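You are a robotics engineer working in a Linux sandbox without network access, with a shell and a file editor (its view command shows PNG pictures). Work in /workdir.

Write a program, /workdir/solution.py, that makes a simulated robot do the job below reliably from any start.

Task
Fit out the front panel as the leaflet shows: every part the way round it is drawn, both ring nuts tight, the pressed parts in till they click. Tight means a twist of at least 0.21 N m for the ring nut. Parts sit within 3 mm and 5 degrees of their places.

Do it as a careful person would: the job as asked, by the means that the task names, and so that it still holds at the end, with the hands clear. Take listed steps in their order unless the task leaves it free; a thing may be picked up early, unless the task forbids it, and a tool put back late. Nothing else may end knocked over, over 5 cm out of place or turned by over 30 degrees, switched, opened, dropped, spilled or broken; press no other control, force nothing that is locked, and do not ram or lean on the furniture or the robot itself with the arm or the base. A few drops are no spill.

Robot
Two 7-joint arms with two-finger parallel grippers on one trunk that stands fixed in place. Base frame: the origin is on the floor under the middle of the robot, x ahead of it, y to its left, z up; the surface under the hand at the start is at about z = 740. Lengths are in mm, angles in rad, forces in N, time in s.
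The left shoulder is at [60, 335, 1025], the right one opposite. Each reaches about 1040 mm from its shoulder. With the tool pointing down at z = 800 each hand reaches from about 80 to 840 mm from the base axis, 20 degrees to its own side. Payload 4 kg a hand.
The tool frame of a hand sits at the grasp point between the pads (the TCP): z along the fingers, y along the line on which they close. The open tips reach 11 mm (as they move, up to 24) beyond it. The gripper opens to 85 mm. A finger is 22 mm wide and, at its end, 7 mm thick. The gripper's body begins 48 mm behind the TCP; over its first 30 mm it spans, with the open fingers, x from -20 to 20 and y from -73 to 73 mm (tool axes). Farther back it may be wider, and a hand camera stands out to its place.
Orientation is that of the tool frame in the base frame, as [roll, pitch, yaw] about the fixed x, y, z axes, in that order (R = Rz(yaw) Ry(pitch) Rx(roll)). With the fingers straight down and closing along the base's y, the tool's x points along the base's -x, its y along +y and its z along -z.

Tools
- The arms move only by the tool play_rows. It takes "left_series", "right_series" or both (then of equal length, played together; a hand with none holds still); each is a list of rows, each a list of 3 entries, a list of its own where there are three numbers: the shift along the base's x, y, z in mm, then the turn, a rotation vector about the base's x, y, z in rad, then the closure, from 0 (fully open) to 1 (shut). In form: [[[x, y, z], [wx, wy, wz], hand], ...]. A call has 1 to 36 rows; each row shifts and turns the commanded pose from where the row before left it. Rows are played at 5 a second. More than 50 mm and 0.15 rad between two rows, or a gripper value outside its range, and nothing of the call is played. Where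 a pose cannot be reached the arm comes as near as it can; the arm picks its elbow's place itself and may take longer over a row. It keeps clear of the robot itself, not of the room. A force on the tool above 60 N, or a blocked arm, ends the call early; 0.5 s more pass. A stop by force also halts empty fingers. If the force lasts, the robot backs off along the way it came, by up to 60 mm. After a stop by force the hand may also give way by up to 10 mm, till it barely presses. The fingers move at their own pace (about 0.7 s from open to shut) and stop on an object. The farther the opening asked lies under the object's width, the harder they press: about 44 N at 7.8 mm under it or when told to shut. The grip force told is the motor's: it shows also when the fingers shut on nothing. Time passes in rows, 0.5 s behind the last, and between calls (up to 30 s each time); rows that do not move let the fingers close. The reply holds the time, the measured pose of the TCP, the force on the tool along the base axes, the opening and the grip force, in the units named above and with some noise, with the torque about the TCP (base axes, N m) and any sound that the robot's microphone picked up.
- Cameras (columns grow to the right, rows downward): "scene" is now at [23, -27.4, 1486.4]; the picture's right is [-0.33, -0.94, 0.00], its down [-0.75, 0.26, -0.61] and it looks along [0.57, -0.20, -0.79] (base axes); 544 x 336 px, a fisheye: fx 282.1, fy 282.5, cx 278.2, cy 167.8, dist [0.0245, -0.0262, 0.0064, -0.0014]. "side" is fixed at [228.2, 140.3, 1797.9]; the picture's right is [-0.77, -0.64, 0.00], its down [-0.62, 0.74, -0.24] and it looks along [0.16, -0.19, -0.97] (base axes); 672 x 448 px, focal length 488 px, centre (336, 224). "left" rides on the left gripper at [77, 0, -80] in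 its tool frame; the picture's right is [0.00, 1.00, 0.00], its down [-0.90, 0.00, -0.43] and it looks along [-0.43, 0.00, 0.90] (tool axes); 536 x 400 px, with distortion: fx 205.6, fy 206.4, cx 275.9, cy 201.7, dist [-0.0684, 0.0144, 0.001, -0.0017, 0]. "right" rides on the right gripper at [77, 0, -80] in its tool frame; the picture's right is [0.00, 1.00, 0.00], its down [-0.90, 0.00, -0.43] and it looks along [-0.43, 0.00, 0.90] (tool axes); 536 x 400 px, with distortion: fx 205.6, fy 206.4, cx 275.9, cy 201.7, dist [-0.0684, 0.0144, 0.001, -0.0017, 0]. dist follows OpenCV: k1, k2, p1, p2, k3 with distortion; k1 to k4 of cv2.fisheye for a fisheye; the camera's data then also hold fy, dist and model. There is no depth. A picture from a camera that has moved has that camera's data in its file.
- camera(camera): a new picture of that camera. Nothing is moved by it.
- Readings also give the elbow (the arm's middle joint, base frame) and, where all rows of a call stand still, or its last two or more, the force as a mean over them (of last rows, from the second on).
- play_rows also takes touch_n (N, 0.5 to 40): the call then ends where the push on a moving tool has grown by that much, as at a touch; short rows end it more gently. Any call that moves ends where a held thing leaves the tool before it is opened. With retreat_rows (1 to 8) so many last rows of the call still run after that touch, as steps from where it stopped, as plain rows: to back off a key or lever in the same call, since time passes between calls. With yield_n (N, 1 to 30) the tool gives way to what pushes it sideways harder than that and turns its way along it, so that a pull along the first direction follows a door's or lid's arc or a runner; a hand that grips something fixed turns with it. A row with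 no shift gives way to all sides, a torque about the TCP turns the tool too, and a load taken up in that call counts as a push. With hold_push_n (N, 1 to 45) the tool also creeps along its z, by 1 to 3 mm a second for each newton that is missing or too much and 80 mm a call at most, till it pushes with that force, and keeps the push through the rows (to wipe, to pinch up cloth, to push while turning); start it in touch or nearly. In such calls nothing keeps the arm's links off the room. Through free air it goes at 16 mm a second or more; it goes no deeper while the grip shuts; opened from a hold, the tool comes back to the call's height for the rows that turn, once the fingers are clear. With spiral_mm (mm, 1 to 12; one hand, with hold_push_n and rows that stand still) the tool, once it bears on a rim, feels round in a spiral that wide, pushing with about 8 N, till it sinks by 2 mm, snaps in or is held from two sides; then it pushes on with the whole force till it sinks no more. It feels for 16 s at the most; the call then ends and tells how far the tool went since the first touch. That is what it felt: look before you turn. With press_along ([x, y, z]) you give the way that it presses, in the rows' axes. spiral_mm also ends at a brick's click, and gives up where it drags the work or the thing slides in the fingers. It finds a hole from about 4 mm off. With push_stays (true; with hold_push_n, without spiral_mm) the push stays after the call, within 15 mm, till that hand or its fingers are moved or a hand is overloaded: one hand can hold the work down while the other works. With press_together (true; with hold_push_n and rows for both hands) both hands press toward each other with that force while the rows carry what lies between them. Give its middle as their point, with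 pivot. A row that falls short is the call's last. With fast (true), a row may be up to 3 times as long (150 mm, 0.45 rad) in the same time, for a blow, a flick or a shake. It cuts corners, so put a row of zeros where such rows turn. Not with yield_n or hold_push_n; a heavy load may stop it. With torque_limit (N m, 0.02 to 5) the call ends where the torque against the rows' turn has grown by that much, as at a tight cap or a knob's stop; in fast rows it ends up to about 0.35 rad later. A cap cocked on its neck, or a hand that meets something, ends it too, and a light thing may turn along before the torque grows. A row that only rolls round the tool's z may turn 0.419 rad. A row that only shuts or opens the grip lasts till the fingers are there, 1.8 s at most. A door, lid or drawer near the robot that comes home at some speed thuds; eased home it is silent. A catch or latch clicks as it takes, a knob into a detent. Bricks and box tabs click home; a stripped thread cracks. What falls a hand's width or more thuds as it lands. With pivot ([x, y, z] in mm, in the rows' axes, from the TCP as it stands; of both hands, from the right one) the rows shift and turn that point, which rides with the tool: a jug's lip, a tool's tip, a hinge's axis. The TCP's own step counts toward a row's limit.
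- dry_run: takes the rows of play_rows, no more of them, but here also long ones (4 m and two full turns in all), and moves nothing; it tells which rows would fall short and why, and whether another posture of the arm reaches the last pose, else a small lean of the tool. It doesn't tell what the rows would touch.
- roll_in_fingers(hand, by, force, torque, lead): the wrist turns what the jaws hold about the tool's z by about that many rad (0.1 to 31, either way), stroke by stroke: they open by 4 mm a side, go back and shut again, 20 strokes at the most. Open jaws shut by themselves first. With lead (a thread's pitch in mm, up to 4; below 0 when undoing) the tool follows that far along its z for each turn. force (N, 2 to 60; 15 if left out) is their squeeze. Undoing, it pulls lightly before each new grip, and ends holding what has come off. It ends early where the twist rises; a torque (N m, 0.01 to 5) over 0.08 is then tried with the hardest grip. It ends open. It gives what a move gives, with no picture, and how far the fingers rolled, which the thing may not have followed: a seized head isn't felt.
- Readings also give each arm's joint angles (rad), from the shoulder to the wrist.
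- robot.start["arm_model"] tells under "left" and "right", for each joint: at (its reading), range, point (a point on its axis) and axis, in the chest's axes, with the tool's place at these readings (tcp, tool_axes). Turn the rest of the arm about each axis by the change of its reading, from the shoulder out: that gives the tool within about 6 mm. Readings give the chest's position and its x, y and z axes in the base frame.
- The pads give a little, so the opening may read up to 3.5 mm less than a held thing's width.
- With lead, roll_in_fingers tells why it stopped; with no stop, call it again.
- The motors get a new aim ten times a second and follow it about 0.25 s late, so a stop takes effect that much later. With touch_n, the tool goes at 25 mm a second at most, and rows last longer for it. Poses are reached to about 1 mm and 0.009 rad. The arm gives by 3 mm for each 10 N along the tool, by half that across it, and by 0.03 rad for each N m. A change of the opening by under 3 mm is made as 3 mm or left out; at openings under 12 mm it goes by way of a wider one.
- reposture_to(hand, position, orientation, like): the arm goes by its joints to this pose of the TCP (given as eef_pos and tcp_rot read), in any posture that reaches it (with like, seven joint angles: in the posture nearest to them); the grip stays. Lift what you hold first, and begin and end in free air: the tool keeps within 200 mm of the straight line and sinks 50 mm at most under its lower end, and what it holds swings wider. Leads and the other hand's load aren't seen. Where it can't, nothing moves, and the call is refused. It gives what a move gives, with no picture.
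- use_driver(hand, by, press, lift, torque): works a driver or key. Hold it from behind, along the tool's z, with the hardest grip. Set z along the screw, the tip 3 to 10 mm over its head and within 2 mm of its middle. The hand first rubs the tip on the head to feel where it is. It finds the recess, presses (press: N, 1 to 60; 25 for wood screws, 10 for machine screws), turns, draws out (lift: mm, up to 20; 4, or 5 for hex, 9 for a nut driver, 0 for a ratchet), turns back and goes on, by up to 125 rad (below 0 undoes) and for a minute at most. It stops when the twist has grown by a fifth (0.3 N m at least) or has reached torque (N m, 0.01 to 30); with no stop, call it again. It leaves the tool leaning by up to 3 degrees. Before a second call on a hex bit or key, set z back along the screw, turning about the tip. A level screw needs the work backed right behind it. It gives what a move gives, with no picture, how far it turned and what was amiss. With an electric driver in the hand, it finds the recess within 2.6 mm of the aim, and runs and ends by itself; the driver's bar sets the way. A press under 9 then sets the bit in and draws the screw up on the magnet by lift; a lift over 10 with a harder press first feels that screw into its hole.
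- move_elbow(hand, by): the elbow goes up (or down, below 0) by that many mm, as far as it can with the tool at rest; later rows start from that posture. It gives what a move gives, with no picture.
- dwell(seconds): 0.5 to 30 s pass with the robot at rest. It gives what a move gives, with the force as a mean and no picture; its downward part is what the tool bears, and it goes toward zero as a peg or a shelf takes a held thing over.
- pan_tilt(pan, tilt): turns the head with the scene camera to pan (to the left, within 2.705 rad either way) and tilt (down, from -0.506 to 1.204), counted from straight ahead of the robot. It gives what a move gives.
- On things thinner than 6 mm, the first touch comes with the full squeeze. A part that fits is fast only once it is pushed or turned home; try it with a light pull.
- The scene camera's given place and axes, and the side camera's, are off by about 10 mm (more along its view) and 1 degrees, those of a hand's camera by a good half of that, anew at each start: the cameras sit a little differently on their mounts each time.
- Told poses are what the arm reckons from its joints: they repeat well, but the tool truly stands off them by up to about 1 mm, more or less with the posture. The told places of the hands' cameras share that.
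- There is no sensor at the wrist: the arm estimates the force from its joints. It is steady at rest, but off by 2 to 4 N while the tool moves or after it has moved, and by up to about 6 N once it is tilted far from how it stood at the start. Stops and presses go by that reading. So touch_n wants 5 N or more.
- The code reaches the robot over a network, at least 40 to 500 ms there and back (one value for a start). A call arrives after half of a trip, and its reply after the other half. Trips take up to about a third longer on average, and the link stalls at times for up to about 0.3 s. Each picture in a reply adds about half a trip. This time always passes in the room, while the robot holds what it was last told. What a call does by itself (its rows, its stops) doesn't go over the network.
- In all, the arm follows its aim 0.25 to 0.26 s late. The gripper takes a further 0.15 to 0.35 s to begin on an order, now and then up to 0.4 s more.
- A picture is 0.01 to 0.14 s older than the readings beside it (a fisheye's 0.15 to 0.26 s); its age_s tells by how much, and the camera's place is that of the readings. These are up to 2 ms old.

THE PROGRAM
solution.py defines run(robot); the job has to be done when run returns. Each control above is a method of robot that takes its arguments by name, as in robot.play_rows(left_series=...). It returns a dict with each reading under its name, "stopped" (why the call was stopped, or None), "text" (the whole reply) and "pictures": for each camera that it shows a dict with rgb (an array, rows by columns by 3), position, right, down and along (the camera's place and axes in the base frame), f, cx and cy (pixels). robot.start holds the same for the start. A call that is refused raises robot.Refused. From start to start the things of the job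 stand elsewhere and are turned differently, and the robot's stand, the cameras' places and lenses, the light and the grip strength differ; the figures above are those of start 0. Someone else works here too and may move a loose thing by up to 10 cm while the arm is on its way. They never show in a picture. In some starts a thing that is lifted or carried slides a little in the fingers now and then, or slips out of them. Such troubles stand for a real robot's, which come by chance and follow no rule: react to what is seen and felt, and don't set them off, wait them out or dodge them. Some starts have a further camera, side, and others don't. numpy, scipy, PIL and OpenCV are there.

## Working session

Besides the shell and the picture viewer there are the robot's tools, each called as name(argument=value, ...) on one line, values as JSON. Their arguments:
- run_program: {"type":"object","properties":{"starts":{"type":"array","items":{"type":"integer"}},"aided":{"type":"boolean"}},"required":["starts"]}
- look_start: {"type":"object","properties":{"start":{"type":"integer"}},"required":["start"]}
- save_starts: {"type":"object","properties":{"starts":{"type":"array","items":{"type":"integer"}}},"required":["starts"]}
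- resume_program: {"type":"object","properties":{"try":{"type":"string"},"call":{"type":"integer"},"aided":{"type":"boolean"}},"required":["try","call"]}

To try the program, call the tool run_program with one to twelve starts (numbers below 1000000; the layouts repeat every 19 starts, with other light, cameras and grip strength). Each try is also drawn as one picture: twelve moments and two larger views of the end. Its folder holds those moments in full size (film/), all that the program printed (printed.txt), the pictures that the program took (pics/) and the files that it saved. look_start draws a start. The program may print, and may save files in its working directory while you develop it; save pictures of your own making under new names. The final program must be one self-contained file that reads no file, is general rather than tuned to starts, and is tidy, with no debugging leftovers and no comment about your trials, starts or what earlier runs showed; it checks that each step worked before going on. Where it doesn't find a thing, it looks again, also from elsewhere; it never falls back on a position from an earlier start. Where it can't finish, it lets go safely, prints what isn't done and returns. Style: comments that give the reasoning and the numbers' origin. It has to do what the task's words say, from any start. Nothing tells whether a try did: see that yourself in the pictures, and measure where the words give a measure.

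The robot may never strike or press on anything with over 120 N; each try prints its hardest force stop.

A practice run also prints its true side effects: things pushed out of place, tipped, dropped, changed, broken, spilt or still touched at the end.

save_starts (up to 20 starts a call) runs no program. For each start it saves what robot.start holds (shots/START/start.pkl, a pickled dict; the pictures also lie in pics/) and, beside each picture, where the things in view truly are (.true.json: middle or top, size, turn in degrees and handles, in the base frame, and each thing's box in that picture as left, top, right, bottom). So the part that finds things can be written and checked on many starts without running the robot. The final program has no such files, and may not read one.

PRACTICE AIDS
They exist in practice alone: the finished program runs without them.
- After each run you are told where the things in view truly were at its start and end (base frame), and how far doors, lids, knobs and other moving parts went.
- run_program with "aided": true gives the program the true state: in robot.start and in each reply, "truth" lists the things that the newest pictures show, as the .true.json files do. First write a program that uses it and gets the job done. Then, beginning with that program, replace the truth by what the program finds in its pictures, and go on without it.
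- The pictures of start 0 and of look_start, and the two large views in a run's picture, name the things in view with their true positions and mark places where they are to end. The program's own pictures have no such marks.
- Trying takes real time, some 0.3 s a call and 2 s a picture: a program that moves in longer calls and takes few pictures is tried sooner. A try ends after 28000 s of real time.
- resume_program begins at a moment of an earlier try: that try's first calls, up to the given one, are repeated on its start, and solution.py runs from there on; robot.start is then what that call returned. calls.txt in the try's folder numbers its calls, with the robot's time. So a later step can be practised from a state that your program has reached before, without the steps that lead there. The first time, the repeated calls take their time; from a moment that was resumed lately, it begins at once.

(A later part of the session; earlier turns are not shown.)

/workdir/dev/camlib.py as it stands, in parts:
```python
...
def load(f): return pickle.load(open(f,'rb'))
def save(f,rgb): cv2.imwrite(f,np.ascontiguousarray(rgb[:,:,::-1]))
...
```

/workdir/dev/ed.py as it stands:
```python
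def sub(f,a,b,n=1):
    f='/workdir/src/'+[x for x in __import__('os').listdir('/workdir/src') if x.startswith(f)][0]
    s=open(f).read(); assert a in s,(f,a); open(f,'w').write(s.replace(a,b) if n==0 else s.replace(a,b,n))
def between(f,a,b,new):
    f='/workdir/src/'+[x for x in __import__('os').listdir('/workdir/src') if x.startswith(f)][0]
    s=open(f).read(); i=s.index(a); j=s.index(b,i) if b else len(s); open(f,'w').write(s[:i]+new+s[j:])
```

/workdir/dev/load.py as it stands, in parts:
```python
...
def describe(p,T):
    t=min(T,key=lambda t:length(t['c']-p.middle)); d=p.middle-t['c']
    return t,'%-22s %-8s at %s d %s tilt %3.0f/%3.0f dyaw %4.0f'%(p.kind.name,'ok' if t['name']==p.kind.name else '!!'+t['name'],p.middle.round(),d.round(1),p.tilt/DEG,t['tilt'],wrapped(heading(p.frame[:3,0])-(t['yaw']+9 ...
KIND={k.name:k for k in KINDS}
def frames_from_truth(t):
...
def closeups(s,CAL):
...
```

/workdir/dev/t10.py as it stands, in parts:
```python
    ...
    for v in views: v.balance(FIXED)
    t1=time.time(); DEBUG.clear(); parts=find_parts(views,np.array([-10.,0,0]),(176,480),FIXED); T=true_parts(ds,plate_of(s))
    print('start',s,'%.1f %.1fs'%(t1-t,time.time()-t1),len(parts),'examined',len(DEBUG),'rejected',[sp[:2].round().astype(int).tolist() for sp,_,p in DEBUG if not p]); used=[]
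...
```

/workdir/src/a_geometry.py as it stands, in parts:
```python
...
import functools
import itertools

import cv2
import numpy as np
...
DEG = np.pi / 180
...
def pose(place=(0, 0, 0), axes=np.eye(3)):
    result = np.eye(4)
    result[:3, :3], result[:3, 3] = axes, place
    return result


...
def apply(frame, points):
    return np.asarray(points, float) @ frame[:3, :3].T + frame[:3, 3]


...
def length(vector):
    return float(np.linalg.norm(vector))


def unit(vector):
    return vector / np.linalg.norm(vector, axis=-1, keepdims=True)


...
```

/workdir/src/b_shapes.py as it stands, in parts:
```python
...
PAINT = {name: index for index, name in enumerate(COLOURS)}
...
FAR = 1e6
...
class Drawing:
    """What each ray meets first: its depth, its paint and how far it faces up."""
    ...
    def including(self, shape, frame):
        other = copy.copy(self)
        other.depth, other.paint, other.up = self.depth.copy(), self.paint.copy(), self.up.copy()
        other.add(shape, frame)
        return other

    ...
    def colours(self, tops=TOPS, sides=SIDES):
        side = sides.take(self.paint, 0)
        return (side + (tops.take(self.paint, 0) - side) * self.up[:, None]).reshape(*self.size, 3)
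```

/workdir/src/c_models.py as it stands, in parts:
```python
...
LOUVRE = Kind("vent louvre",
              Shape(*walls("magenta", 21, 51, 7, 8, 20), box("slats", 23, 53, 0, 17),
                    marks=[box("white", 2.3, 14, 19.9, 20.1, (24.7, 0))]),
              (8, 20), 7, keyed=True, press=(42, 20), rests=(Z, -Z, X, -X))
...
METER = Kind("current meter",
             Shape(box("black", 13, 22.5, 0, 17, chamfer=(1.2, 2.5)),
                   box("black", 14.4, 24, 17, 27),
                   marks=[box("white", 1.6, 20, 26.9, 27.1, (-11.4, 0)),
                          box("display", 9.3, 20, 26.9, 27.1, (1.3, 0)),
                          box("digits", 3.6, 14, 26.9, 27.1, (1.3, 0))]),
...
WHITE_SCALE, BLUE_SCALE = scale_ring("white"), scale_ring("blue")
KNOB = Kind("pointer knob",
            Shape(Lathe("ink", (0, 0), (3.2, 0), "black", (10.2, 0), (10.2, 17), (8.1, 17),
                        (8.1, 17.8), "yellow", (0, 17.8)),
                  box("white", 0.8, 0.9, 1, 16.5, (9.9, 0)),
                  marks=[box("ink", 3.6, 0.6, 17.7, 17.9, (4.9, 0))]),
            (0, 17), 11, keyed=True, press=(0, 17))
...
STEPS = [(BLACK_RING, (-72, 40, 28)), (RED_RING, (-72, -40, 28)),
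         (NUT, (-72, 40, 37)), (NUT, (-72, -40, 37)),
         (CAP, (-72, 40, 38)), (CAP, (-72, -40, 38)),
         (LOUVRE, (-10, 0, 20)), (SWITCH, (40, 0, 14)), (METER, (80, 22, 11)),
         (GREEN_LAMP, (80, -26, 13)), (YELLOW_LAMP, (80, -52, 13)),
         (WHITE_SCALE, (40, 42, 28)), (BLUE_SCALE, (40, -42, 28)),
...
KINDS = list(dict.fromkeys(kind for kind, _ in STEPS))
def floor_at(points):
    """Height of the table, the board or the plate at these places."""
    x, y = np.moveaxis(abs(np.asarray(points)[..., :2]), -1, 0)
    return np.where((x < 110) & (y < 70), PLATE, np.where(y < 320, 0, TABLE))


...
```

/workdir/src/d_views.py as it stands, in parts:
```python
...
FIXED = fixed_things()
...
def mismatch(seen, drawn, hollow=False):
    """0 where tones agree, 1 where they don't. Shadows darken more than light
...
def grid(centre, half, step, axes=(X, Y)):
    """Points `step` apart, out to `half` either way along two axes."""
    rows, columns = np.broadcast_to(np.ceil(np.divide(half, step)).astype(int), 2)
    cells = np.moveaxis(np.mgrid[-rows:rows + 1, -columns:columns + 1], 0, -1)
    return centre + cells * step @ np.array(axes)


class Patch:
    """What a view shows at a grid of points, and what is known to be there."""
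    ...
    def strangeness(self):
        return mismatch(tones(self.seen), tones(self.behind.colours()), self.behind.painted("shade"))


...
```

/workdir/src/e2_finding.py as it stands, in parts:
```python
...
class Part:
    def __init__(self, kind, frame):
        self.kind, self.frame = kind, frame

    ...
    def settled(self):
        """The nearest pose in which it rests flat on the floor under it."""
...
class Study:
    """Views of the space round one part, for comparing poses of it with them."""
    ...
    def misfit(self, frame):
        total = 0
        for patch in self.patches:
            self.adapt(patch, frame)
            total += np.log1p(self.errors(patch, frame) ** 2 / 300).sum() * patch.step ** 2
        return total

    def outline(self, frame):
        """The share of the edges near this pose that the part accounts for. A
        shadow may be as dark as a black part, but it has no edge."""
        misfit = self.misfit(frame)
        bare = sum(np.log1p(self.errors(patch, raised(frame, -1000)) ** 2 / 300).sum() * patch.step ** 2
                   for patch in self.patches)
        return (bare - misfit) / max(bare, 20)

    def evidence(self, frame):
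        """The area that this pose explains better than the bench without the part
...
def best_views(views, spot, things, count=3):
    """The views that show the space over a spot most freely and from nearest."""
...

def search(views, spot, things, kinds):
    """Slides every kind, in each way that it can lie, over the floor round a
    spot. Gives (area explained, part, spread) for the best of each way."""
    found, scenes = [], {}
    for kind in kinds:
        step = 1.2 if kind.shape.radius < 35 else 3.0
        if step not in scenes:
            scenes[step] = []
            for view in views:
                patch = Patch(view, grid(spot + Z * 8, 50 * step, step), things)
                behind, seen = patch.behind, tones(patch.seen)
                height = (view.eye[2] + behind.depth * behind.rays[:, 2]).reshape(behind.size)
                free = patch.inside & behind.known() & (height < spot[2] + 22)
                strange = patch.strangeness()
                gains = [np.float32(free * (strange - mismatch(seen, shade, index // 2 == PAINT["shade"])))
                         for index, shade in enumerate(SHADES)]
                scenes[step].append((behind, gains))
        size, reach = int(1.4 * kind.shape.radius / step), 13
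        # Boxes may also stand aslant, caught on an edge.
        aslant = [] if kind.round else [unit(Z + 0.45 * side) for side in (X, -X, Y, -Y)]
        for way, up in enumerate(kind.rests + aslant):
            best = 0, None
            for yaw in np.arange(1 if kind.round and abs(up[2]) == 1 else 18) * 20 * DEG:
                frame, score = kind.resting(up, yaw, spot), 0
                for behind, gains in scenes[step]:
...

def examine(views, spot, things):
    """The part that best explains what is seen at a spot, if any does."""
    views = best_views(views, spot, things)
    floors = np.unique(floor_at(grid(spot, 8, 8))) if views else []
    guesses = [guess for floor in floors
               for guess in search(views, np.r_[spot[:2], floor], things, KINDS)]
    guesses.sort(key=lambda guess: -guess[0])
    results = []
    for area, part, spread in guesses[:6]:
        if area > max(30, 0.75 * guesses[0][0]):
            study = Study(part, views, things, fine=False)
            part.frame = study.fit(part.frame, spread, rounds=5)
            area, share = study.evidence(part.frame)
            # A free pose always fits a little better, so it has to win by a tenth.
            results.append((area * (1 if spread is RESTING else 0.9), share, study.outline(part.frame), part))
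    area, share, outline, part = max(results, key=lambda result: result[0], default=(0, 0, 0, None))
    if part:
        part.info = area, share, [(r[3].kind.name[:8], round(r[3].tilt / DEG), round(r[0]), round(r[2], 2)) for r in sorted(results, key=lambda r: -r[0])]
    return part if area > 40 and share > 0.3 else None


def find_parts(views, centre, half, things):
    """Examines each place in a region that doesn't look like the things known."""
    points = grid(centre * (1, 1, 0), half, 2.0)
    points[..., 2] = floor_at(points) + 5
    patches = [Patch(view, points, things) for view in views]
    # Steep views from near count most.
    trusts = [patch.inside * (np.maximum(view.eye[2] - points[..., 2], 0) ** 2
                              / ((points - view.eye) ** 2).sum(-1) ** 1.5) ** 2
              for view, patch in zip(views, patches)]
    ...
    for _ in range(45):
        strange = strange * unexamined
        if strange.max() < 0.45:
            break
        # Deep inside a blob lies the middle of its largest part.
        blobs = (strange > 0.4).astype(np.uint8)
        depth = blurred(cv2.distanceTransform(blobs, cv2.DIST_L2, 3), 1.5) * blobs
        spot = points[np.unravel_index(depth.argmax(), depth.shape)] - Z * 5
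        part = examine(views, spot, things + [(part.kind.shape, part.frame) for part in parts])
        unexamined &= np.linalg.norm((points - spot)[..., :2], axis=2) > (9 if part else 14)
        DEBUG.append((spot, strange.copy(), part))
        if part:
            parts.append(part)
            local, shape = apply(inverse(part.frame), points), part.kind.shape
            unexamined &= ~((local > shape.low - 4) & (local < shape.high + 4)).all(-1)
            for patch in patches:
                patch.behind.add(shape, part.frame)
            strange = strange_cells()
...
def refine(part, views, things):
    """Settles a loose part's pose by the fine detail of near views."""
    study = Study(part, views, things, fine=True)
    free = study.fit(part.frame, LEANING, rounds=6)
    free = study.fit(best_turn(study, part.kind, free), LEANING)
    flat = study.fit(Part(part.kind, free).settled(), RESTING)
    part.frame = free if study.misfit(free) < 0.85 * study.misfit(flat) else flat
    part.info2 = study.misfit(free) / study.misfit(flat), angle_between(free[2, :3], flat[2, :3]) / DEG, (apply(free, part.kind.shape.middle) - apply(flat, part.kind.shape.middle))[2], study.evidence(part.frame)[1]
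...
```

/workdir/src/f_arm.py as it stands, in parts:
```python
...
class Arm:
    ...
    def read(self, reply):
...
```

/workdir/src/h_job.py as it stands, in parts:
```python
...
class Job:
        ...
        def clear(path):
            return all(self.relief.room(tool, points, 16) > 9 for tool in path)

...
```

```bash
cd /workdir; python - <<'E'
exec(open('/workdir/dev/ed.py').read())
between('e2','                free = patch.inside & behind.known() & (height','                scenes[step].append','''                strange, free = patch.strangeness(), patch.inside & behind.known()
                # Where something known stands, a part may be before it or behind it.
                least = np.where(height > spot[2] + 3, 0, -1)
                gains = [strange - mismatch(seen, shade, index // 2 == PAINT["shade"])
                         for index, shade in enumerate(SHADES)]
                gains = np.float32(np.maximum(gains, least) * free)
''')
sub('e2','def search(views, spot, things, kinds):','def search(views, spot, things):')
sub('e2','    for kind in kinds:\n        step','    for kind in KINDS:\n        step')
between('e2','def examine(','def find_parts','''def examine(views, spot, things, missing):
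    """The part that best explains what is seen at a spot, if any does. One of
    a kind that isn't `missing` needs stronger evidence."""
    views = best_views(views, spot, things)
    floors = np.unique(floor_at(grid(spot, 8, 8))) if views else []
    guesses = []
    for floor in floors:
        for area, part, spread in search(views, np.r_[spot[:2], floor], things):
            if area > 30:
                # A free pose always fits a little better, so it has to win by a tenth.
                favour = (1 if part.kind in missing else 0.75) * (1 if spread is RESTING else 0.9)
                guesses.append((area * favour, favour, part, spread))
    guesses.sort(key=lambda guess: -guess[0])
    best, found = 0, None
    info = []
    for score, favour, part, spread in guesses[:6]:
        if score > 0.7 * guesses[0][0]:
            study = Study(part, views, things, fine=False)
            part.frame = study.fit(part.frame, spread, rounds=6)
            (area, share), outline = study.evidence(part.frame), study.outline(part.frame)
            part.belief = favour * share * (0.3 + outline)
            score = favour * area * (0.3 + outline)
            info.append((round(score), part.kind.name[:8], round(part.tilt / DEG), round(area), round(float(share), 2), round(float(outline), 2)))
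            if area > 40 and part.belief > (0.18 if part.kind in missing else 0.3) and score > best:
                best, found = score, part
    if found: found.info = sorted(info)[::-1]
    return found


''')
sub('e2','def find_parts(views, centre, half, things):','def find_parts(views, centre, half, things, missing):')
sub('e2','''        part = examine(views, spot, things + [(part.kind.shape, part.frame) for part in parts])
''','''        part = examine(views, spot, things + [(part.kind.shape, part.frame) for part in parts],
                       missing - Counter(part.kind for part in parts))
''')
sub('e2','self.kind, self.frame = kind, frame','self.kind, self.frame, self.belief = kind, frame, 0')
sub('a_','import itertools\n','import itertools\nfrom collections import Counter\n')
E
cat > dev/t15.py <<'E'
exec(open('dev/load.py').read())
CAL=load('dev/cal.pkl'); only=sys.argv[1].split(','); tiles=[]
for s in map(int,sys.argv[2:]):
    known=[Part(KIND[n],f) for n,f in pickle.load(open(f'dev/found{s}.pkl','rb'))]
    for t,views,g in closeups(s,CAL):
        if only!=['all'] and not any(w in t['name'] for w in only): continue
        t0=time.time(); others=[p for p in known if length((p.middle-t['c'])[:2])>20]; things=FIXED+[(p.kind.shape,p.frame) for p in others]
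        missing=Counter(k for k,_ in STEPS)-Counter(p.kind for p in others); DEBUG.clear()
        ps=find_parts(views,t['c'],25,things,missing)
        if not ps: print(s,'NOT FOUND',t); continue
        p=min(ps,key=lambda p:length(p.middle-t['c'])); refine(p,views,things); _,txt=describe(p,[t])
        print(s,txt,'| b %.2f'%p.belief,'ratio %.2f ang %.0f dz %.1f sh %.2f'%p.info2,len(ps),len(DEBUG),'%.0fs'%(time.time()-t0),[(i[1][:5],i[2],round(i[0]/p.info[0][0],2)) for i in p.info[1:2]],flush=True)
        q=Study(p,views,things,True).patches[0]; tiles.append(np.vstack([cv2.resize(im,(70,70),interpolation=cv2.INTER_AREA) for im in(q.seen,q.behind.including(p.kind.shape,p.frame).colours())]))
tiles+=[tiles[0]*0]*(-len(tiles)%20)
save(f'v/c{sys.argv[2]}.png',np.clip(np.vstack([np.hstack(tiles[i:i+20]) for i in range(0,len(tiles),20)]),0,255).astype('u1'))
E
sed -i 's/(176,480),FIXED)/(176,480),FIXED,Counter(k for k,_ in STEPS))/; s/ or i\[1\]<.45 or i\[2\]\[0\]\[3\]<.45: print(.*/ or p.belief<.35: print("  ",txt,"| %.2f"%p.belief,i[:3])/' dev/t10.py
export OMP_NUM_THREADS=1; (python dev/t15.py meter,switch,cap,lamp,knob 0 1 2 3 5 6 18 > /tmp/o0 2>&1 &  python dev/t15.py meter,switch,cap,lamp,knob 8 9 12 13 15 17 > /tmp/o8 2>&1; wait); cat /tmp/o0 /tmp/o8 | sed 's/  */ /g'
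```

```text
0 pointer knob ok at [ 55. -352. -6.] d [-0. -0.5 0.9] tilt 180/180 dyaw -124 | b 0.63 ratio 1.01 ang 1 dz 0.1 sh 0.64 1 1 7s [('point', 90, 0.25)]
0 yellow lamp ok at [ 49. -100. 7.] d [0.1 0. 0.5] tilt 90/ 90 dyaw 6 | b 0.86 ratio 1.01 ang 1 dz 0.1 sh 0.84 1 1 5s []
0 dust cap ok at [-113. 335. -7.] d [ 0.3 0.6 -0.1] tilt 90/ 90 dyaw -179 | b 0.44 ratio 0.96 ang 1 dz -1.1 sh 0.65 1 1 6s [('dust ', 180, 0.33)]
0 rocker switch ok at [ 17. 275. 7.] d [ 0.6 -0.3 0.2] tilt 85/ 85 dyaw -0 | b 0.90 ratio 0.99 ang 1 dz 0.1 sh 0.87 1 1 6s [('rocke', 86, 0.9)]
0 current meter ok at [-154. 205. 13.] d [-0.6 -0.1 0.5] tilt 0/ 0 dyaw -0 | b 0.77 ratio 0.89 ang 1 dz -0.4 sh 0.73 1 1 7s []
0 pointer knob ok at [-41. 107. 9.] d [0.1 0.1 0.8] tilt 0/ 0 dyaw -1 | b 0.74 ratio 0.98 ang 0 dz -1.0 sh 0.67 1 1 8s []
0 dust cap ok at [-147. 98. 8.] d [-0. 0. 0.1] tilt 90/ 90 dyaw -6 | b 0.75 ratio 0.99 ang 1 dz 0.4 sh 0.78 1 1 6s [('dust ', 180, 0.57)]
1 pointer knob ok at [-112. -151. 9.] d [0.3 0.1 0.9] tilt 0/ 0 dyaw 0 | b 0.69 ratio 0.95 ang 1 dz -0.3 sh 0.62 1 1 8s []
1 yellow lamp ok at [ -34. -124. 6.] d [0.6 0.7 0.4] tilt 90/ 90 dyaw -180 | b 0.83 ratio 0.94 ang 0 dz -0.6 sh 0.81 1 1 6s []
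1 pointer knob ok at [-87. -97. 9.] d [-0.2 0.8 0.9] tilt 0/ 0 dyaw -1 | b 0.65 ratio 0.92 ang 4 dz 0.2 sh 0.56 1 2 21s []
1 current meter ok at [ 13. 352. -1.] d [-0.3 -0.9 -0.1] tilt 84/ 84 dyaw 0 | b 0.43 ratio 0.93 ang 2 dz -0.4 sh 0.52 1 1 6s [('curre', 84, 0.93)]
1 dust cap ok at [-113. 344. -7.] d [-0.6 -0.7 -0. ] tilt 90/ 90 dyaw 82 | b 0.51 ratio 0.98 ang 2 dz -0.7 sh 0.68 2 2 13s [('dust ', 180, 0.27)]
1 green lamp ok at [-127. 338. -9.] d [1.1 0. 0.5] tilt 90/ 90 dyaw -88 | b 0.54 ratio 1.01 ang 2 dz -0.0 sh 0.72 2 2 12s [('dust ', 90, 0.91)]
1 rocker switch ok at [-42. 189. 7.] d [ 0.8 -0. 0.3] tilt 85/ 85 dyaw 0 | b 0.54 ratio 0.98 ang 1 dz 0.7 sh 0.59 1 1 7s [('rocke', 85, 0.9)]
1 dust cap ok at [-171. 6. 8.] d [-0.3 -0.2 -0. ] tilt 90/ 90 dyaw -34 | b 0.66 ratio 0.98 ang 1 dz -0.3 sh 0.78 1 1 7s [('dust ', 180, 0.65)]
2 pointer knob ok at [ 47. -270. 9.] d [0.4 0.5 0.9] tilt 0/ 0 dyaw 1 | b 0.74 ratio 0.98 ang 1 dz 0.0 sh 0.64 1 1 9s []
2 current meter ok at [ 9. 342. 4.] d [ 2.8 0.7 -2. ] tilt 21/ 25 dyaw 6 | b 0.52 ratio 0.52 ang 21 dz 5.5 sh 0.47 1 2 10s [('curre', 18, 0.69)]
2 green lamp ok at [-91. 264. 6.] d [-0.1 0.7 0.5] tilt 90/ 90 dyaw 2 | b 0.85 ratio 1.01 ang 2 dz 0.5 sh 0.85 1 1 6s []
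2 rocker switch ok at [ 18. 220. 7.] d [ 0. -0.2 0.3] tilt 85/ 85 dyaw -0 | b 0.88 ratio 1.01 ang 2 dz 0.2 sh 0.76 1 1 6s [('rocke', 85, 0.92)]
2 dust cap ok at [10. 98. 8.] d [ 0.4 -0.4 0. ] tilt 90/ 90 dyaw -35 | b 0.62 ratio 1.00 ang 0 dz 0.3 sh 0.65 1 1 6s []
2 yellow lamp ok at [-147. 48. 6.] d [0.3 0.4 0.5] tilt 90/ 90 dyaw -170 | b 0.88 ratio 0.99 ang 1 dz -0.1 sh 0.82 1 1 5s []
2 pointer knob ok at [-162. -36. 9.] d [0.2 0.6 0.9] tilt 0/ 0 dyaw 0 | b 0.80 ratio 1.01 ang 2 dz 0.1 sh 0.63 1 3 12s []
3 pointer knob ok at [-119. -370. -6.] d [-0.4 0.2 0.9] tilt 0/ 0 dyaw -1 | b 0.83 ratio 1.00 ang 3 dz -0.2 sh 0.74 1 1 8s []
3 pointer knob ok at [-123. -179. 9.] d [-0.5 -0.4 0.9] tilt 0/ 0 dyaw -0 | b 0.80 ratio 0.97 ang 1 dz -0.3 sh 0.72 1 1 8s []
3 dust cap ok at [-77. 344. -7.] d [ 0.6 0.5 -0.1] tilt 90/ 90 dyaw -179 | b 0.50 ratio 0.93 ang 0 dz -1.2 sh 0.61 1 1 5s [('dust ', 180, 0.16)]
3 NOT FOUND {'name': 'green lamp', 'c': array([-32., 318., 6.]), 'yaw': 122.0, 'tilt': 90}
3 yellow lamp ok at [-152. 306. 6.] d [ 0.6 -0. 0.5] tilt 90/ 90 dyaw -10 | b 0.91 ratio 0.99 ang 0 dz -0.1 sh 0.87 1 1 6s []
3 current meter ok at [-11. 165. 15.] d [-0.9 0.2 -0.1] tilt 5/ 0 dyaw -0 | b 0.61 ratio 0.69 ang 5 dz 1.2 sh 0.70 1 1 7s [('curre', 21, 0.78)]
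3 rocker switch ok at [ 36. 130. 7.] d [-0.4 0.5 0.2] tilt 85/ 85 dyaw 0 | b 0.73 ratio 0.95 ang 2 dz -0.2 sh 0.74 1 1 6s [('rocke', 85, 0.9)]
3 dust cap ok at [30. 95. 8.] d [ 0.2 -0.2 0.1] tilt 90/ 90 dyaw -13 | b 0.64 ratio 0.99 ang 0 dz 0.4 sh 0.73 1 1 6s []
5 pointer knob ok at [ 116. -290. 9.] d [-0.1 -0.3 0.8] tilt 0/ 0 dyaw -2 | b 0.83 ratio 0.92 ang 1 dz -0.5 sh 0.65 1 1 6s []
5 pointer knob ok at [-160. -256. 9.] d [-0.1 0.3 0.9] tilt 0/ 0 dyaw 0 | b 0.74 ratio 1.00 ang 2 dz -0.3 sh 0.66 1 1 8s []
5 dust cap ok at [-167. 335. -7.] d [ 0.7 0. -0.1] tilt 90/ 90 dyaw -178 | b 0.42 ratio 1.01 ang 2 dz -0.9 sh 0.60 1 1 6s [('dust ', 180, 0.26)]
5 yellow lamp ok at [-68. 334. -9.] d [-0.3 -0.1 0.5] tilt 90/ 90 dyaw -1 | b 0.79 ratio 1.00 ang 1 dz 0.2 sh 0.81 1 1 7s []
5 green lamp ok at [-22. 292. 7.] d [-0.3 0.2 0.6] tilt 90/ 90 dyaw -2 | b 0.82 ratio 1.04 ang 0 dz 0.6 sh 0.84 1 1 6s []
5 dust cap ok at [ 24. 255. 8.] d [-0.3 -0.5 -0. ] tilt 90/ 90 dyaw -9 | b 0.59 ratio 0.98 ang 0 dz -0.4 sh 0.75 1 3 18s [('dust ', 180, 0.59)]
5 rocker switch ok at [-162. 159. 7.] d [-0.5 0.3 0.3] tilt 85/ 85 dyaw 0 | b 0.99 ratio 0.99 ang 1 dz 0.5 sh 0.88 1 1 6s [('rocke', 85, 0.92)]
5 current meter ok at [-37. 110. 13.] d [ 0.1 -0.2 0.4] tilt 0/ 0 dyaw 0 | b 0.44 ratio 0.94 ang 2 dz -0.6 sh 0.44 1 2 10s []
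6 pointer knob ok at [ 25. -374. -6.] d [-0.2 -0.1 0.9] tilt 0/ 0 dyaw 1 | b 0.85 ratio 0.95 ang 1 dz -0.1 sh 0.75 1 1 6s []
6 green lamp ok at [ 29. -112. 6.] d [-0.4 0.5 0.5] tilt 90/ 90 dyaw -90 | b 0.80 ratio 0.99 ang 1 dz -0.1 sh 0.83 1 1 5s []
6 current meter ok at [-42. 355. -2.] d [-0.7 -0.3 0.5] tilt 0/ 0 dyaw 0 | b 0.67 ratio 1.02 ang 0 dz -0.2 sh 0.68 1 1 5s []
6 rocker switch ok at [-154. 355. -8.] d [-0.3 0.1 0.3] tilt 85/ 85 dyaw 0 | b 0.72 ratio 0.99 ang 3 dz 0.5 sh 0.68 1 1 5s [('rocke', 85, 0.8)]
6 yellow lamp ok at [ -3. 123. 6.] d [0.5 0.1 0.5] tilt 90/ 90 dyaw 90 | b 0.76 ratio 0.99 ang 3 dz 0.1 sh 0.85 1 1 5s []
6 dust cap ok at [-104. 109. 8.] d [ 0.4 0.6 -0. ] tilt 90/ 90 dyaw -88 | b 0.75 ratio 1.01 ang 1 dz 0.2 sh 0.79 1 1 6s [('dust ', 180, 0.56)]
6 pointer knob ok at [-147. 33. 9.] d [0.1 0.4 0.9] tilt 0/ 0 dyaw 0 | b 0.73 ratio 0.99 ang 0 dz -0.1 sh 0.71 1 1 7s []
6 dust cap ok at [-138. -26. 8.] d [ 0.9 0.1 -0.1] tilt 90/ 90 dyaw -90 | b 0.62 ratio 0.99 ang 0 dz -0.3 sh 0.76 1 1 6s [('dust ', 180, 0.5)]
18 pointer knob ok at [ -1. -353. -6.] d [-0.2 0.6 0.9] tilt 0/ 0 dyaw 1 | b 0.79 ratio 0.95 ang 5 dz -0.4 sh 0.67 1 1 8s []
18 yellow lamp ok at [-167. -81. 7.] d [-0.1 0.4 0.5] tilt 90/ 90 dyaw -4 | b 0.78 ratio 1.00 ang 2 dz 0.0 sh 0.80 1 1 6s []
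18 current meter ok at [-18. 340. 7.] d [ 0.2 3.3 -0.5] tilt 13/ 25 dyaw 0 | b 0.54 ratio 0.60 ang 13 dz 8.0 sh 0.45 1 1 7s [('curre', 19, 0.82)]
18 rocker switch ok at [-19. 278. 7.] d [0.1 0.1 0.2] tilt 85/ 85 dyaw 1 | b 0.66 ratio 1.03 ang 3 dz 0.0 sh 0.70 1 1 6s [('rocke', 86, 0.86)]
18 dust cap ok at [-134. 263. 8.] d [-0.3 -0.1 0. ] tilt 90/ 90 dyaw -151 | b 0.73 ratio 1.00 ang 1 dz 0.4 sh 0.77 1 1 5s [('dust ', 180, 0.61)]
18 green lamp ok at [-170. 215. 6.] d [ 0.3 -0.1 0.5] tilt 90/ 90 dyaw -175 | b 0.87 ratio 0.99 ang 2 dz -0.0 sh 0.82 1 1 7s []
18 dust cap ok at [ -9. 209. 8.] d [-0. 0. -0.] tilt 90/ 90 dyaw -28 | b 0.48 ratio 1.00 ang 2 dz 0.1 sh 0.62 1 1 5s []
18 pointer knob ok at [-119. 119. 9.] d [0. 0. 0.9] tilt 0/ 0 dyaw 1 | b 0.77 ratio 0.97 ang 2 dz 0.0 sh 0.65 1 1 8s []
8 pointer knob ok at [ 36. -350. -6.] d [-0. -0.2 0.9] tilt 0/ 0 dyaw -1 | b 0.90 ratio 1.03 ang 4 dz -0.1 sh 0.66 1 5 50s []
8 pointer knob ok at [-149. -257. 9.] d [-0.1 0.2 0.9] tilt 0/ 0 dyaw 2 | b 0.76 ratio 0.95 ang 1 dz -0.3 sh 0.71 1 1 7s []
8 yellow lamp ok at [ -5. -110. 6.] d [-0.4 -0.3 0.5] tilt 90/ 90 dyaw 140 | b 0.85 ratio 1.00 ang 1 dz -0.3 sh 0.80 1 1 6s []
8 rocker switch ok at [-32. 340. -1.] d [0.3 0.9 2.3] tilt 170/170 dyaw 0 | b 0.32 ratio 0.90 ang 2 dz -1.8 sh 0.43 1 1 7s [('rocke', 86, 0.48)]
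8 current meter ok at [-134. 337. 6.] d [ 0.7 -0.1 -1.3] tilt 24/ 24 dyaw 4 | b 0.41 ratio 0.43 ang 24 dz 7.3 sh 0.46 1 2 19s [('curre', 17, 0.72)]
8 dust cap ok at [ 22. 331. -4.] d [ 0.5 -0.3 -0.5] tilt 180/180 dyaw 28 | b 0.35 ratio 1.01 ang 2 dz 0.6 sh 0.63 1 1 8s [('dust ', 90, 0.78)]
8 dust cap ok at [-161. 76. 8.] d [ 0.1 -0.6 -0.1] tilt 90/ 90 dyaw -178 | b 0.57 ratio 0.99 ang 2 dz -0.3 sh 0.67 1 1 7s [('dust ', 180, 0.62)]
8 green lamp ok at [-153. 32. 6.] d [ 0.1 -0.7 0.5] tilt 90/ 90 dyaw -9 | b 0.71 ratio 0.98 ang 0 dz -0.4 sh 0.74 1 1 7s []
9 pointer knob ok at [ -42. -357. -6.] d [-0.3 -0.4 0.8] tilt 0/ 0 dyaw -1 | b 0.81 ratio 1.00 ang 1 dz -0.6 sh 0.69 1 1 8s []
9 green lamp ok at [-166. -172. 7.] d [0. 0.4 0.5] tilt 90/ 90 dyaw -1 | b 0.85 ratio 1.00 ang 0 dz 0.2 sh 0.86 1 1 7s []
9 current meter ok at [-91. 369. -1.] d [-0.1 1.5 0.9] tilt 5/ 0 dyaw 1 | b 0.60 ratio 0.60 ang 4 dz 0.4 sh 0.56 1 1 7s []
9 yellow lamp ok at [-157. 348. -8.] d [0.2 0.1 0.5] tilt 90/ 90 dyaw -178 | b 0.83 ratio 0.95 ang 2 dz 0.3 sh 0.76 1 1 6s []
9 rocker switch ok at [-129. 282. 7.] d [ 0.1 -0.1 0.2] tilt 85/ 85 dyaw 0 | b 0.54 ratio 1.00 ang 0 dz -0.2 sh 0.77 1 1 6s [('rocke', 85, 0.91)]
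9 dust cap ok at [-184. 198. 8.] d [-0.7 0. 0.1] tilt 90/ 90 dyaw -9 | b 0.77 ratio 0.99 ang 6 dz 1.6 sh 0.74 1 1 7s [('dust ', 180, 0.81)]
9 dust cap ok at [ 34. 175. 8.] d [ 0.3 -0.3 -0. ] tilt 90/ 90 dyaw -163 | b 0.59 ratio 0.98 ang 1 dz -0.2 sh 0.67 1 1 6s [('dust ', 180, 0.55)]
9 pointer knob ok at [ 43. 125. 9.] d [ 0. -0.5 0.9] tilt 0/ 0 dyaw -1 | b 0.80 ratio 1.00 ang 0 dz -0.0 sh 0.62 1 1 7s []
12 pointer knob ok at [ 120. -349. -6.] d [-0.3 -0.2 0.9] tilt 180/180 dyaw -135 | b 0.54 ratio 1.00 ang 3 dz -0.4 sh 0.52 1 5 44s [('point', 90, 0.28)]
12 pointer knob ok at [-116. -297. 9.] d [-0.6 -0.2 0.8] tilt 0/ 0 dyaw -0 | b 0.85 ratio 1.01 ang 1 dz -0.5 sh 0.66 1 1 8s []
12 current meter ok at [-78. 338. 6.] d [0.2 0.4 0.5] tilt 25/ 26 dyaw 1 | b 0.74 ratio 0.27 ang 25 dz 7.8 sh 0.70 1 1 6s [('curre', 0, 0.43)]
12 dust cap ok at [-132. 335. -7.] d [ 0.4 0.7 -0.2] tilt 90/ 90 dyaw 0 | b 0.43 ratio 0.96 ang 0 dz -1.4 sh 0.66 1 1 6s [('dust ', 0, 0.4)]
12 dust cap ok at [-114. 167. 8.] d [ 0.7 0.1 -0. ] tilt 90/ 90 dyaw -154 | b 0.65 ratio 0.96 ang 3 dz -0.3 sh 0.73 1 1 6s [('dust ', 180, 0.61)]
12 green lamp ok at [-54. 106. 7.] d [ 0.3 -0.1 0.5] tilt 90/ 90 dyaw -11 | b 0.76 ratio 1.02 ang 1 dz 0.3 sh 0.81 1 1 6s []
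12 yellow lamp ok at [-140. 85. 7.] d [0.9 0.1 0.5] tilt 90/ 90 dyaw -10 | b 0.87 ratio 1.02 ang 2 dz 0.3 sh 0.84 1 1 5s []
12 rocker switch ok at [-168. 39. 7.] d [-0.2 -0.1 0.2] tilt 85/ 85 dyaw 0 | b 0.87 ratio 1.06 ang 2 dz 0.1 sh 0.80 1 1 6s [('rocke', 85, 0.85)]
13 pointer knob ok at [-170. -113. 9.] d [-0.2 0.4 0.9] tilt 0/ 0 dyaw -0 | b 0.66 ratio 0.96 ang 1 dz -0.3 sh 0.63 1 1 8s []
13 green lamp ok at [-103. -98. 7.] d [0.3 0.7 0.6] tilt 90/ 90 dyaw -177 | b 0.49 ratio 0.96 ang 9 dz 0.8 sh 0.83 1 1 7s []
13 current meter ok at [ -9. 342. 7.] d [ 1.4 -0.3 0.7] tilt 21/ 22 dyaw 0 | b 0.37 ratio 0.53 ang 21 dz 8.2 sh 0.42 1 3 15s [('curre', 15, 0.74)]
13 dust cap ok at [-79. 335. -7.] d [-0.3 -0.6 -0.1] tilt 90/ 90 dyaw 2 | b 0.41 ratio 0.97 ang 1 dz -1.8 sh 0.62 1 1 6s [('dust ', 0, 0.43)]
13 yellow lamp ok at [ 39. 278. 6.] d [-0.1 -0.2 0.5] tilt 90/ 90 dyaw -180 | b 0.94 ratio 1.00 ang 1 dz -0.0 sh 0.88 1 1 6s []
13 dust cap ok at [-157. 270. 8.] d [ 0.4 -0.6 0. ] tilt 90/ 90 dyaw 172 | b 0.77 ratio 0.99 ang 0 dz 0.1 sh 0.78 1 1 6s [('dust ', 180, 0.59)]
13 rocker switch ok at [-156. 61. 7.] d [-0.1 -0.9 0.2] tilt 85/ 85 dyaw -0 | b 0.91 ratio 1.00 ang 0 dz -0.0 sh 0.83 1 1 5s [('rocke', 85, 0.89)]
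13 pointer knob ok at [-147. -52. 9.] d [0.5 0.2 0.9] tilt 0/ 0 dyaw 0 | b 0.68 ratio 0.97 ang 1 dz -0.3 sh 0.62 1 1 6s []
15 pointer knob ok at [-135. -298. 9.] d [0.1 0.4 0.9] tilt 0/ 0 dyaw -0 | b 0.75 ratio 0.97 ang 1 dz -0.0 sh 0.65 1 1 7s []
15 pointer knob ok at [ 72. -263. 9.] d [0.2 0.2 0.8] tilt 0/ 0 dyaw 1 | b 0.88 ratio 0.87 ang 1 dz -0.7 sh 0.67 1 1 6s []
15 current meter ok at [-153. -76. 13.] d [-0.2 0. 0.5] tilt 0/ 0 dyaw 0 | b 0.68 ratio 0.99 ang 2 dz -0.7 sh 0.65 1 1 5s []
15 rocker switch ok at [-26. 299. 7.] d [0.9 0.2 0.2] tilt 85/ 85 dyaw 0 | b 0.89 ratio 1.02 ang 1 dz 0.1 sh 0.80 1 1 6s [('rocke', 85, 0.86)]
15 dust cap ok at [-136. 185. 8.] d [ 0.8 0.1 -0. ] tilt 90/ 90 dyaw 14 | b 0.74 ratio 0.99 ang 2 dz -0.2 sh 0.75 1 1 6s [('dust ', 180, 0.66)]
15 green lamp ok at [-176. 164. 6.] d [-0.3 -0.4 0.5] tilt 90/ 90 dyaw -5 | b 0.86 ratio 1.03 ang 2 dz 0.1 sh 0.84 1 1 6s []
15 dust cap ok at [-169. 110. 8.] d [0.1 0. 0. ] tilt 90/ 90 dyaw 168 | b 0.66 ratio 1.04 ang 3 dz 0.6 sh 0.73 1 1 7s [('dust ', 180, 0.56)]
15 yellow lamp ok at [-185. -6. 6.] d [0.4 0.1 0.5] tilt 90/ 90 dyaw -4 | b 0.83 ratio 1.01 ang 4 dz -0.1 sh 0.74 1 5 14s []
17 pointer knob ok at [ 130. -247. 9.] d [ 0.1 -0.2 0.9] tilt 0/ 0 dyaw 1 | b 0.76 ratio 0.93 ang 1 dz -0.2 sh 0.67 1 1 8s []
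17 pointer knob ok at [-120. -112. 9.] d [-0.2 0.1 0.8] tilt 0/ 0 dyaw 1 | b 0.76 ratio 0.91 ang 1 dz -0.7 sh 0.66 1 1 7s []
17 rocker switch ok at [-73. 374. -8.] d [-0.1 -0.4 0.3] tilt 85/ 85 dyaw 0 | b 0.58 ratio 1.12 ang 9 dz -0.3 sh 0.59 1 1 7s [('rocke', 85, 0.75)]
17 green lamp ok at [-33. 335. -9.] d [ 0.4 -0.4 0.5] tilt 90/ 90 dyaw -90 | b 0.56 ratio 0.98 ang 2 dz -0.5 sh 0.62 1 1 6s []
17 current meter ok at [-143. 314. 14.] d [ 0.6 -0.4 1.3] tilt 5/ 0 dyaw -1 | b 0.55 ratio 0.76 ang 4 dz 0.7 sh 0.49 1 2 9s []
17 dust cap ok at [ 37. 312. 8.] d [ 0.4 0.4 -0.1] tilt 90/ 90 dyaw 3 | b 0.68 ratio 1.00 ang 1 dz -0.1 sh 0.72 1 1 6s [('dust ', 180, 0.66)]
17 dust cap ok at [ 41. 139. 8.] d [ 0.3 0.2 -0. ] tilt 90/ 90 dyaw -180 | b 0.64 ratio 0.97 ang 1 dz -0.4 sh 0.66 1 1 6s [('dust ', 180, 0.61)]
17 yellow lamp ok at [-139. 91. 6.] d [ 0.2 -0. 0.5] tilt 90/ 90 dyaw -59 | b 0.86 ratio 1.00 ang 1 dz -0.2 sh 0.79 1 2 11s []
```

```bash
cd /workdir; cat > dev/t16.py <<'E'
exec(open('dev/load.py').read())
CAL=load('dev/cal.pkl'); tiles=[]
for s,name in eval(sys.argv[1]):
    for t,views,g in closeups(s,CAL):
        if name not in t['name']: continue
        k=KIND[t['name']]; F=frames_from_truth(t); p=Part(k,F[0]); st=Study(p,views,FIXED,False); p.frame=max(F,key=lambda f:st.evidence(f)[0]); m0=None
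        st=Study(p,views,FIXED,True); m0=st.misfit(p.frame); p.frame=st.fit(p.frame,LEANING,rounds=15); print(s,describe(p,[t])[1],m0,st.misfit(p.frame))
        tiles.append(np.hstack([np.vstack([cv2.resize(im,(130,130),interpolation=cv2.INTER_AREA) for im in(q.seen*1.4,q.behind.including(p.kind.shape,p.frame).colours(*q.paints)*1.4)]) for q in st.patches]))
tiles+=[tiles[0]*0]*(-len(tiles)%3)
save('v/a.png',np.clip(np.vstack([np.hstack(tiles[i:i+3]) for i in range(0,len(tiles),3)]),0,255).astype('u1'))
E
export OMP_NUM_THREADS=1; python dev/t16.py "[(18,'meter'),(2,'meter'),(9,'meter'),(3,'green'),(8,'switch'),(3,'meter')]"
```

```text
18 current meter          ok       at [-18. 339.   7.] d [ 0.4  2.2 -0.5] tilt  18/ 25 dyaw   -2 5984.277826253907 4772.180503204102
2 current meter          ok       at [  8. 341.   4.] d [ 2.5  0.4 -1.9] tilt  22/ 25 dyaw    5 7260.390283113282 4209.298993529297
9 current meter          ok       at [-91. 370.  -1.] d [-0.2  1.7  0.7] tilt   5/  0 dyaw    1 7767.1020516328135 4868.338002697266
3 green lamp             ok       at [-31. 319.   6.] d [ 0.6  0.9 -0.1] tilt  91/ 90 dyaw   -7 1082.2097689774316 716.0149224024233
8 rocker switch          ok       at [-32. 340.  -2.] d [-0.2  0.8  0.5] tilt 170/170 dyaw   -0 727.9887246944197 663.9189985211826
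3 current meter          ok       at [-12. 165.  15.] d [-1.7  0.4  0.3] tilt   9/  0 dyaw    0 4700.881803339845 5728.566947449219
```

View /workdir/v/a.png

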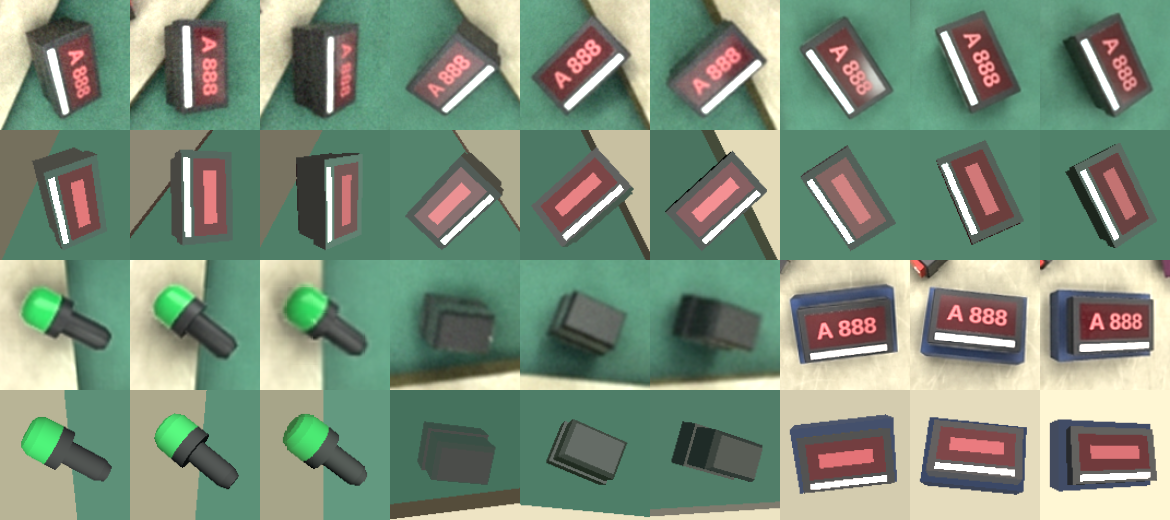

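```bash
cd /workdir; cat > dev/t17.py <<'E'
exec(open('dev/load.py').read())
CAL=load('dev/cal.pkl'); acc={}
for s in (0,3,5,6,9,15,17):
    for t,views,g in closeups(s,CAL):
        k=KIND[t['name']]
        if t['tilt']>2 or k not in (METER,KNOB,WHITE_SCALE,LOUVRE): continue
        p=Part(k,frames_from_truth(t)[0]); p.frame=p.settled() if not(s==3 and k is METER) else p.settled(); st=Study(p,views,FIXED,True); f=st.fit(p.frame,np.array([1,1,.01,.001,.001,.03]))
        half,step=((20,30),.15) if k is METER else ((20,20),.15) if k is not LOUVRE else ((40,64),.3)
        for v in views:
            pts=apply(f,grid(Z*k.shape.high[2],half,step)); q=Patch(v,pts,[]); w=q.inside*(q.behind.depth.reshape(q.inside.shape)==FAR)
            a=acc.setdefault(k,[0,1e-9,0]); a[0]=a[0]+q.seen*w[...,None]; a[1]=a[1]+w
            a[2]=Drawing(Z*3000,unit(grid(Z*k.shape.high[2],half,step)-Z*3000),[(k.shape,pose())]).colours()
ims=[np.vstack([a[0]/a[1][...,None],a[2]]) for a in acc.values()]
save('v/a.png',np.clip(np.hstack(ims),0,255).astype('u1'))
im=acc[METER][0]/acc[METER][1][...,None]; n,m=im.shape[:2]
print('along x'); print([(round((i-n//2)*.15,1),*im[i,m//2-60:m//2+60].mean(0)[:2].astype(int).tolist()) for i in range(20,n-20,4)])
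for x in(-11,-6,1): print('along y',x,[(round((j-m//2)*.15,1),int(im[n//2+int(x/.15)-4:n//2+int(x/.15)+4,j,0].mean())) for j in list(range(28,112,4))+list(range(m-110,m-26,4))])
E
export OMP_NUM_THREADS=1; python dev/t17.py; python - <<'E'
exec(open('/workdir/dev/load.py').read())
print([(n,apply(f,KIND[n].shape.middle).round()) for n,f in pickle.load(open('/workdir/dev/found3.pkl','rb')) if 'lamp' in n])
E
```

```text
along x
[(-17.1, 90, 95), (-16.5, 88, 93), (-15.9, 91, 95), (-15.3, 89, 91), (-14.7, 77, 78), (-14.1, 60, 60), (-13.5, 94, 94), (-12.9, 212, 213), (-12.3, 298, 299), (-11.7, 313, 315), (-11.1, 315, 316), (-10.5, 315, 317), (-9.9, 248, 249), (-9.3, 135, 135), (-8.7, 81, 80), (-8.1, 75, 69), (-7.5, 78, 63), (-6.9, 80, 55), (-6.3, 83, 51), (-5.7, 85, 49), (-5.1, 85, 49), (-4.5, 86, 49), (-3.9, 86, 48), (-3.3, 88, 46), (-2.7, 104, 54), (-2.1, 141, 79), (-1.5, 167, 95), (-0.9, 169, 93), (-0.3, 163, 88), (0.3, 160, 85), (0.9, 161, 86), (1.5, 160, 87), (2.1, 159, 86), (2.7, 156, 84), (3.3, 153, 82), (3.9, 154, 82), (4.5, 159, 88), (5.1, 156, 90), (5.7, 133, 75), (6.3, 108, 60), (6.9, 96, 55), (7.5, 92, 55), (8.1, 91, 56), (8.7, 91, 56), (9.3, 91, 57), (9.9, 88, 58), (10.5, 85, 62), (11.1, 80, 67), (11.7, 74, 69), (12.3, 69, 69), (12.9, 66, 68), (13.5, 71, 74), (14.1, 83, 89), (14.7, 97, 106), (15.3, 102, 112), (15.9, 103, 113), (16.5, 103, 113), (17.1, 108, 119)]
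along y -11 [(-25.8, 100), (-25.2, 100), (-24.6, 102), (-24.0, 90), (-23.4, 66), (-22.8, 63), (-22.2, 63), (-21.6, 60), (-21.0, 62), (-20.4, 132), (-19.8, 252), (-19.2, 294), (-18.6, 296), (-18.0, 295), (-17.4, 296), (-16.8, 297), (-16.2, 298), (-15.6, 299), (-15.0, 300), (-14.4, 302), (-13.8, 303), (13.7, 310), (14.2, 310), (14.8, 308), (15.4, 307), (16.1, 306), (16.6, 305), (17.2, 305), (17.8, 305), (18.4, 305), (19.1, 309), (19.6, 298), (20.2, 204), (20.8, 98), (21.4, 70), (22.1, 63), (22.6, 61), (23.2, 62), (23.8, 80), (24.4, 99), (25.1, 103), (25.6, 105)]
along y -6 [(-25.8, 96), (-25.2, 96), (-24.6, 98), (-24.0, 86), (-23.4, 66), (-22.8, 63), (-22.2, 63), (-21.6, 65), (-21.0, 67), (-20.4, 70), (-19.8, 71), (-19.2, 74), (-18.6, 76), (-18.0, 77), (-17.4, 77), (-16.8, 78), (-16.2, 77), (-15.6, 77), (-15.0, 78), (-14.4, 78), (-13.8, 78), (13.7, 82), (14.2, 82), (14.8, 82), (15.4, 82), (16.1, 82), (16.6, 82), (17.2, 82), (17.8, 81), (18.4, 81), (19.1, 79), (19.6, 76), (20.2, 73), (20.8, 69), (21.4, 66), (22.1, 65), (22.6, 62), (23.2, 60), (23.8, 73), (24.4, 90), (25.1, 92), (25.6, 97)]
along y 1 [(-25.8, 96), (-25.2, 96), (-24.6, 98), (-24.0, 85), (-23.4, 63), (-22.8, 64), (-22.2, 64), (-21.6, 65), (-21.0, 68), (-20.4, 72), (-19.8, 73), (-19.2, 76), (-18.6, 79), (-18.0, 80), (-17.4, 80), (-16.8, 80), (-16.2, 81), (-15.6, 82), (-15.0, 90), (-14.4, 125), (-13.8, 183), (13.7, 186), (14.2, 205), (14.8, 186), (15.4, 138), (16.1, 104), (16.6, 90), (17.2, 86), (17.8, 84), (18.4, 83), (19.1, 81), (19.6, 77), (20.2, 74), (20.8, 69), (21.4, 66), (22.1, 65), (22.6, 62), (23.2, 62), (23.8, 76), (24.4, 91), (25.1, 94), (25.6, 99)]
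[('green lamp', array([-32., 318.,   6.])), ('yellow lamp', array([-153.,  305.,    6.]))]
```

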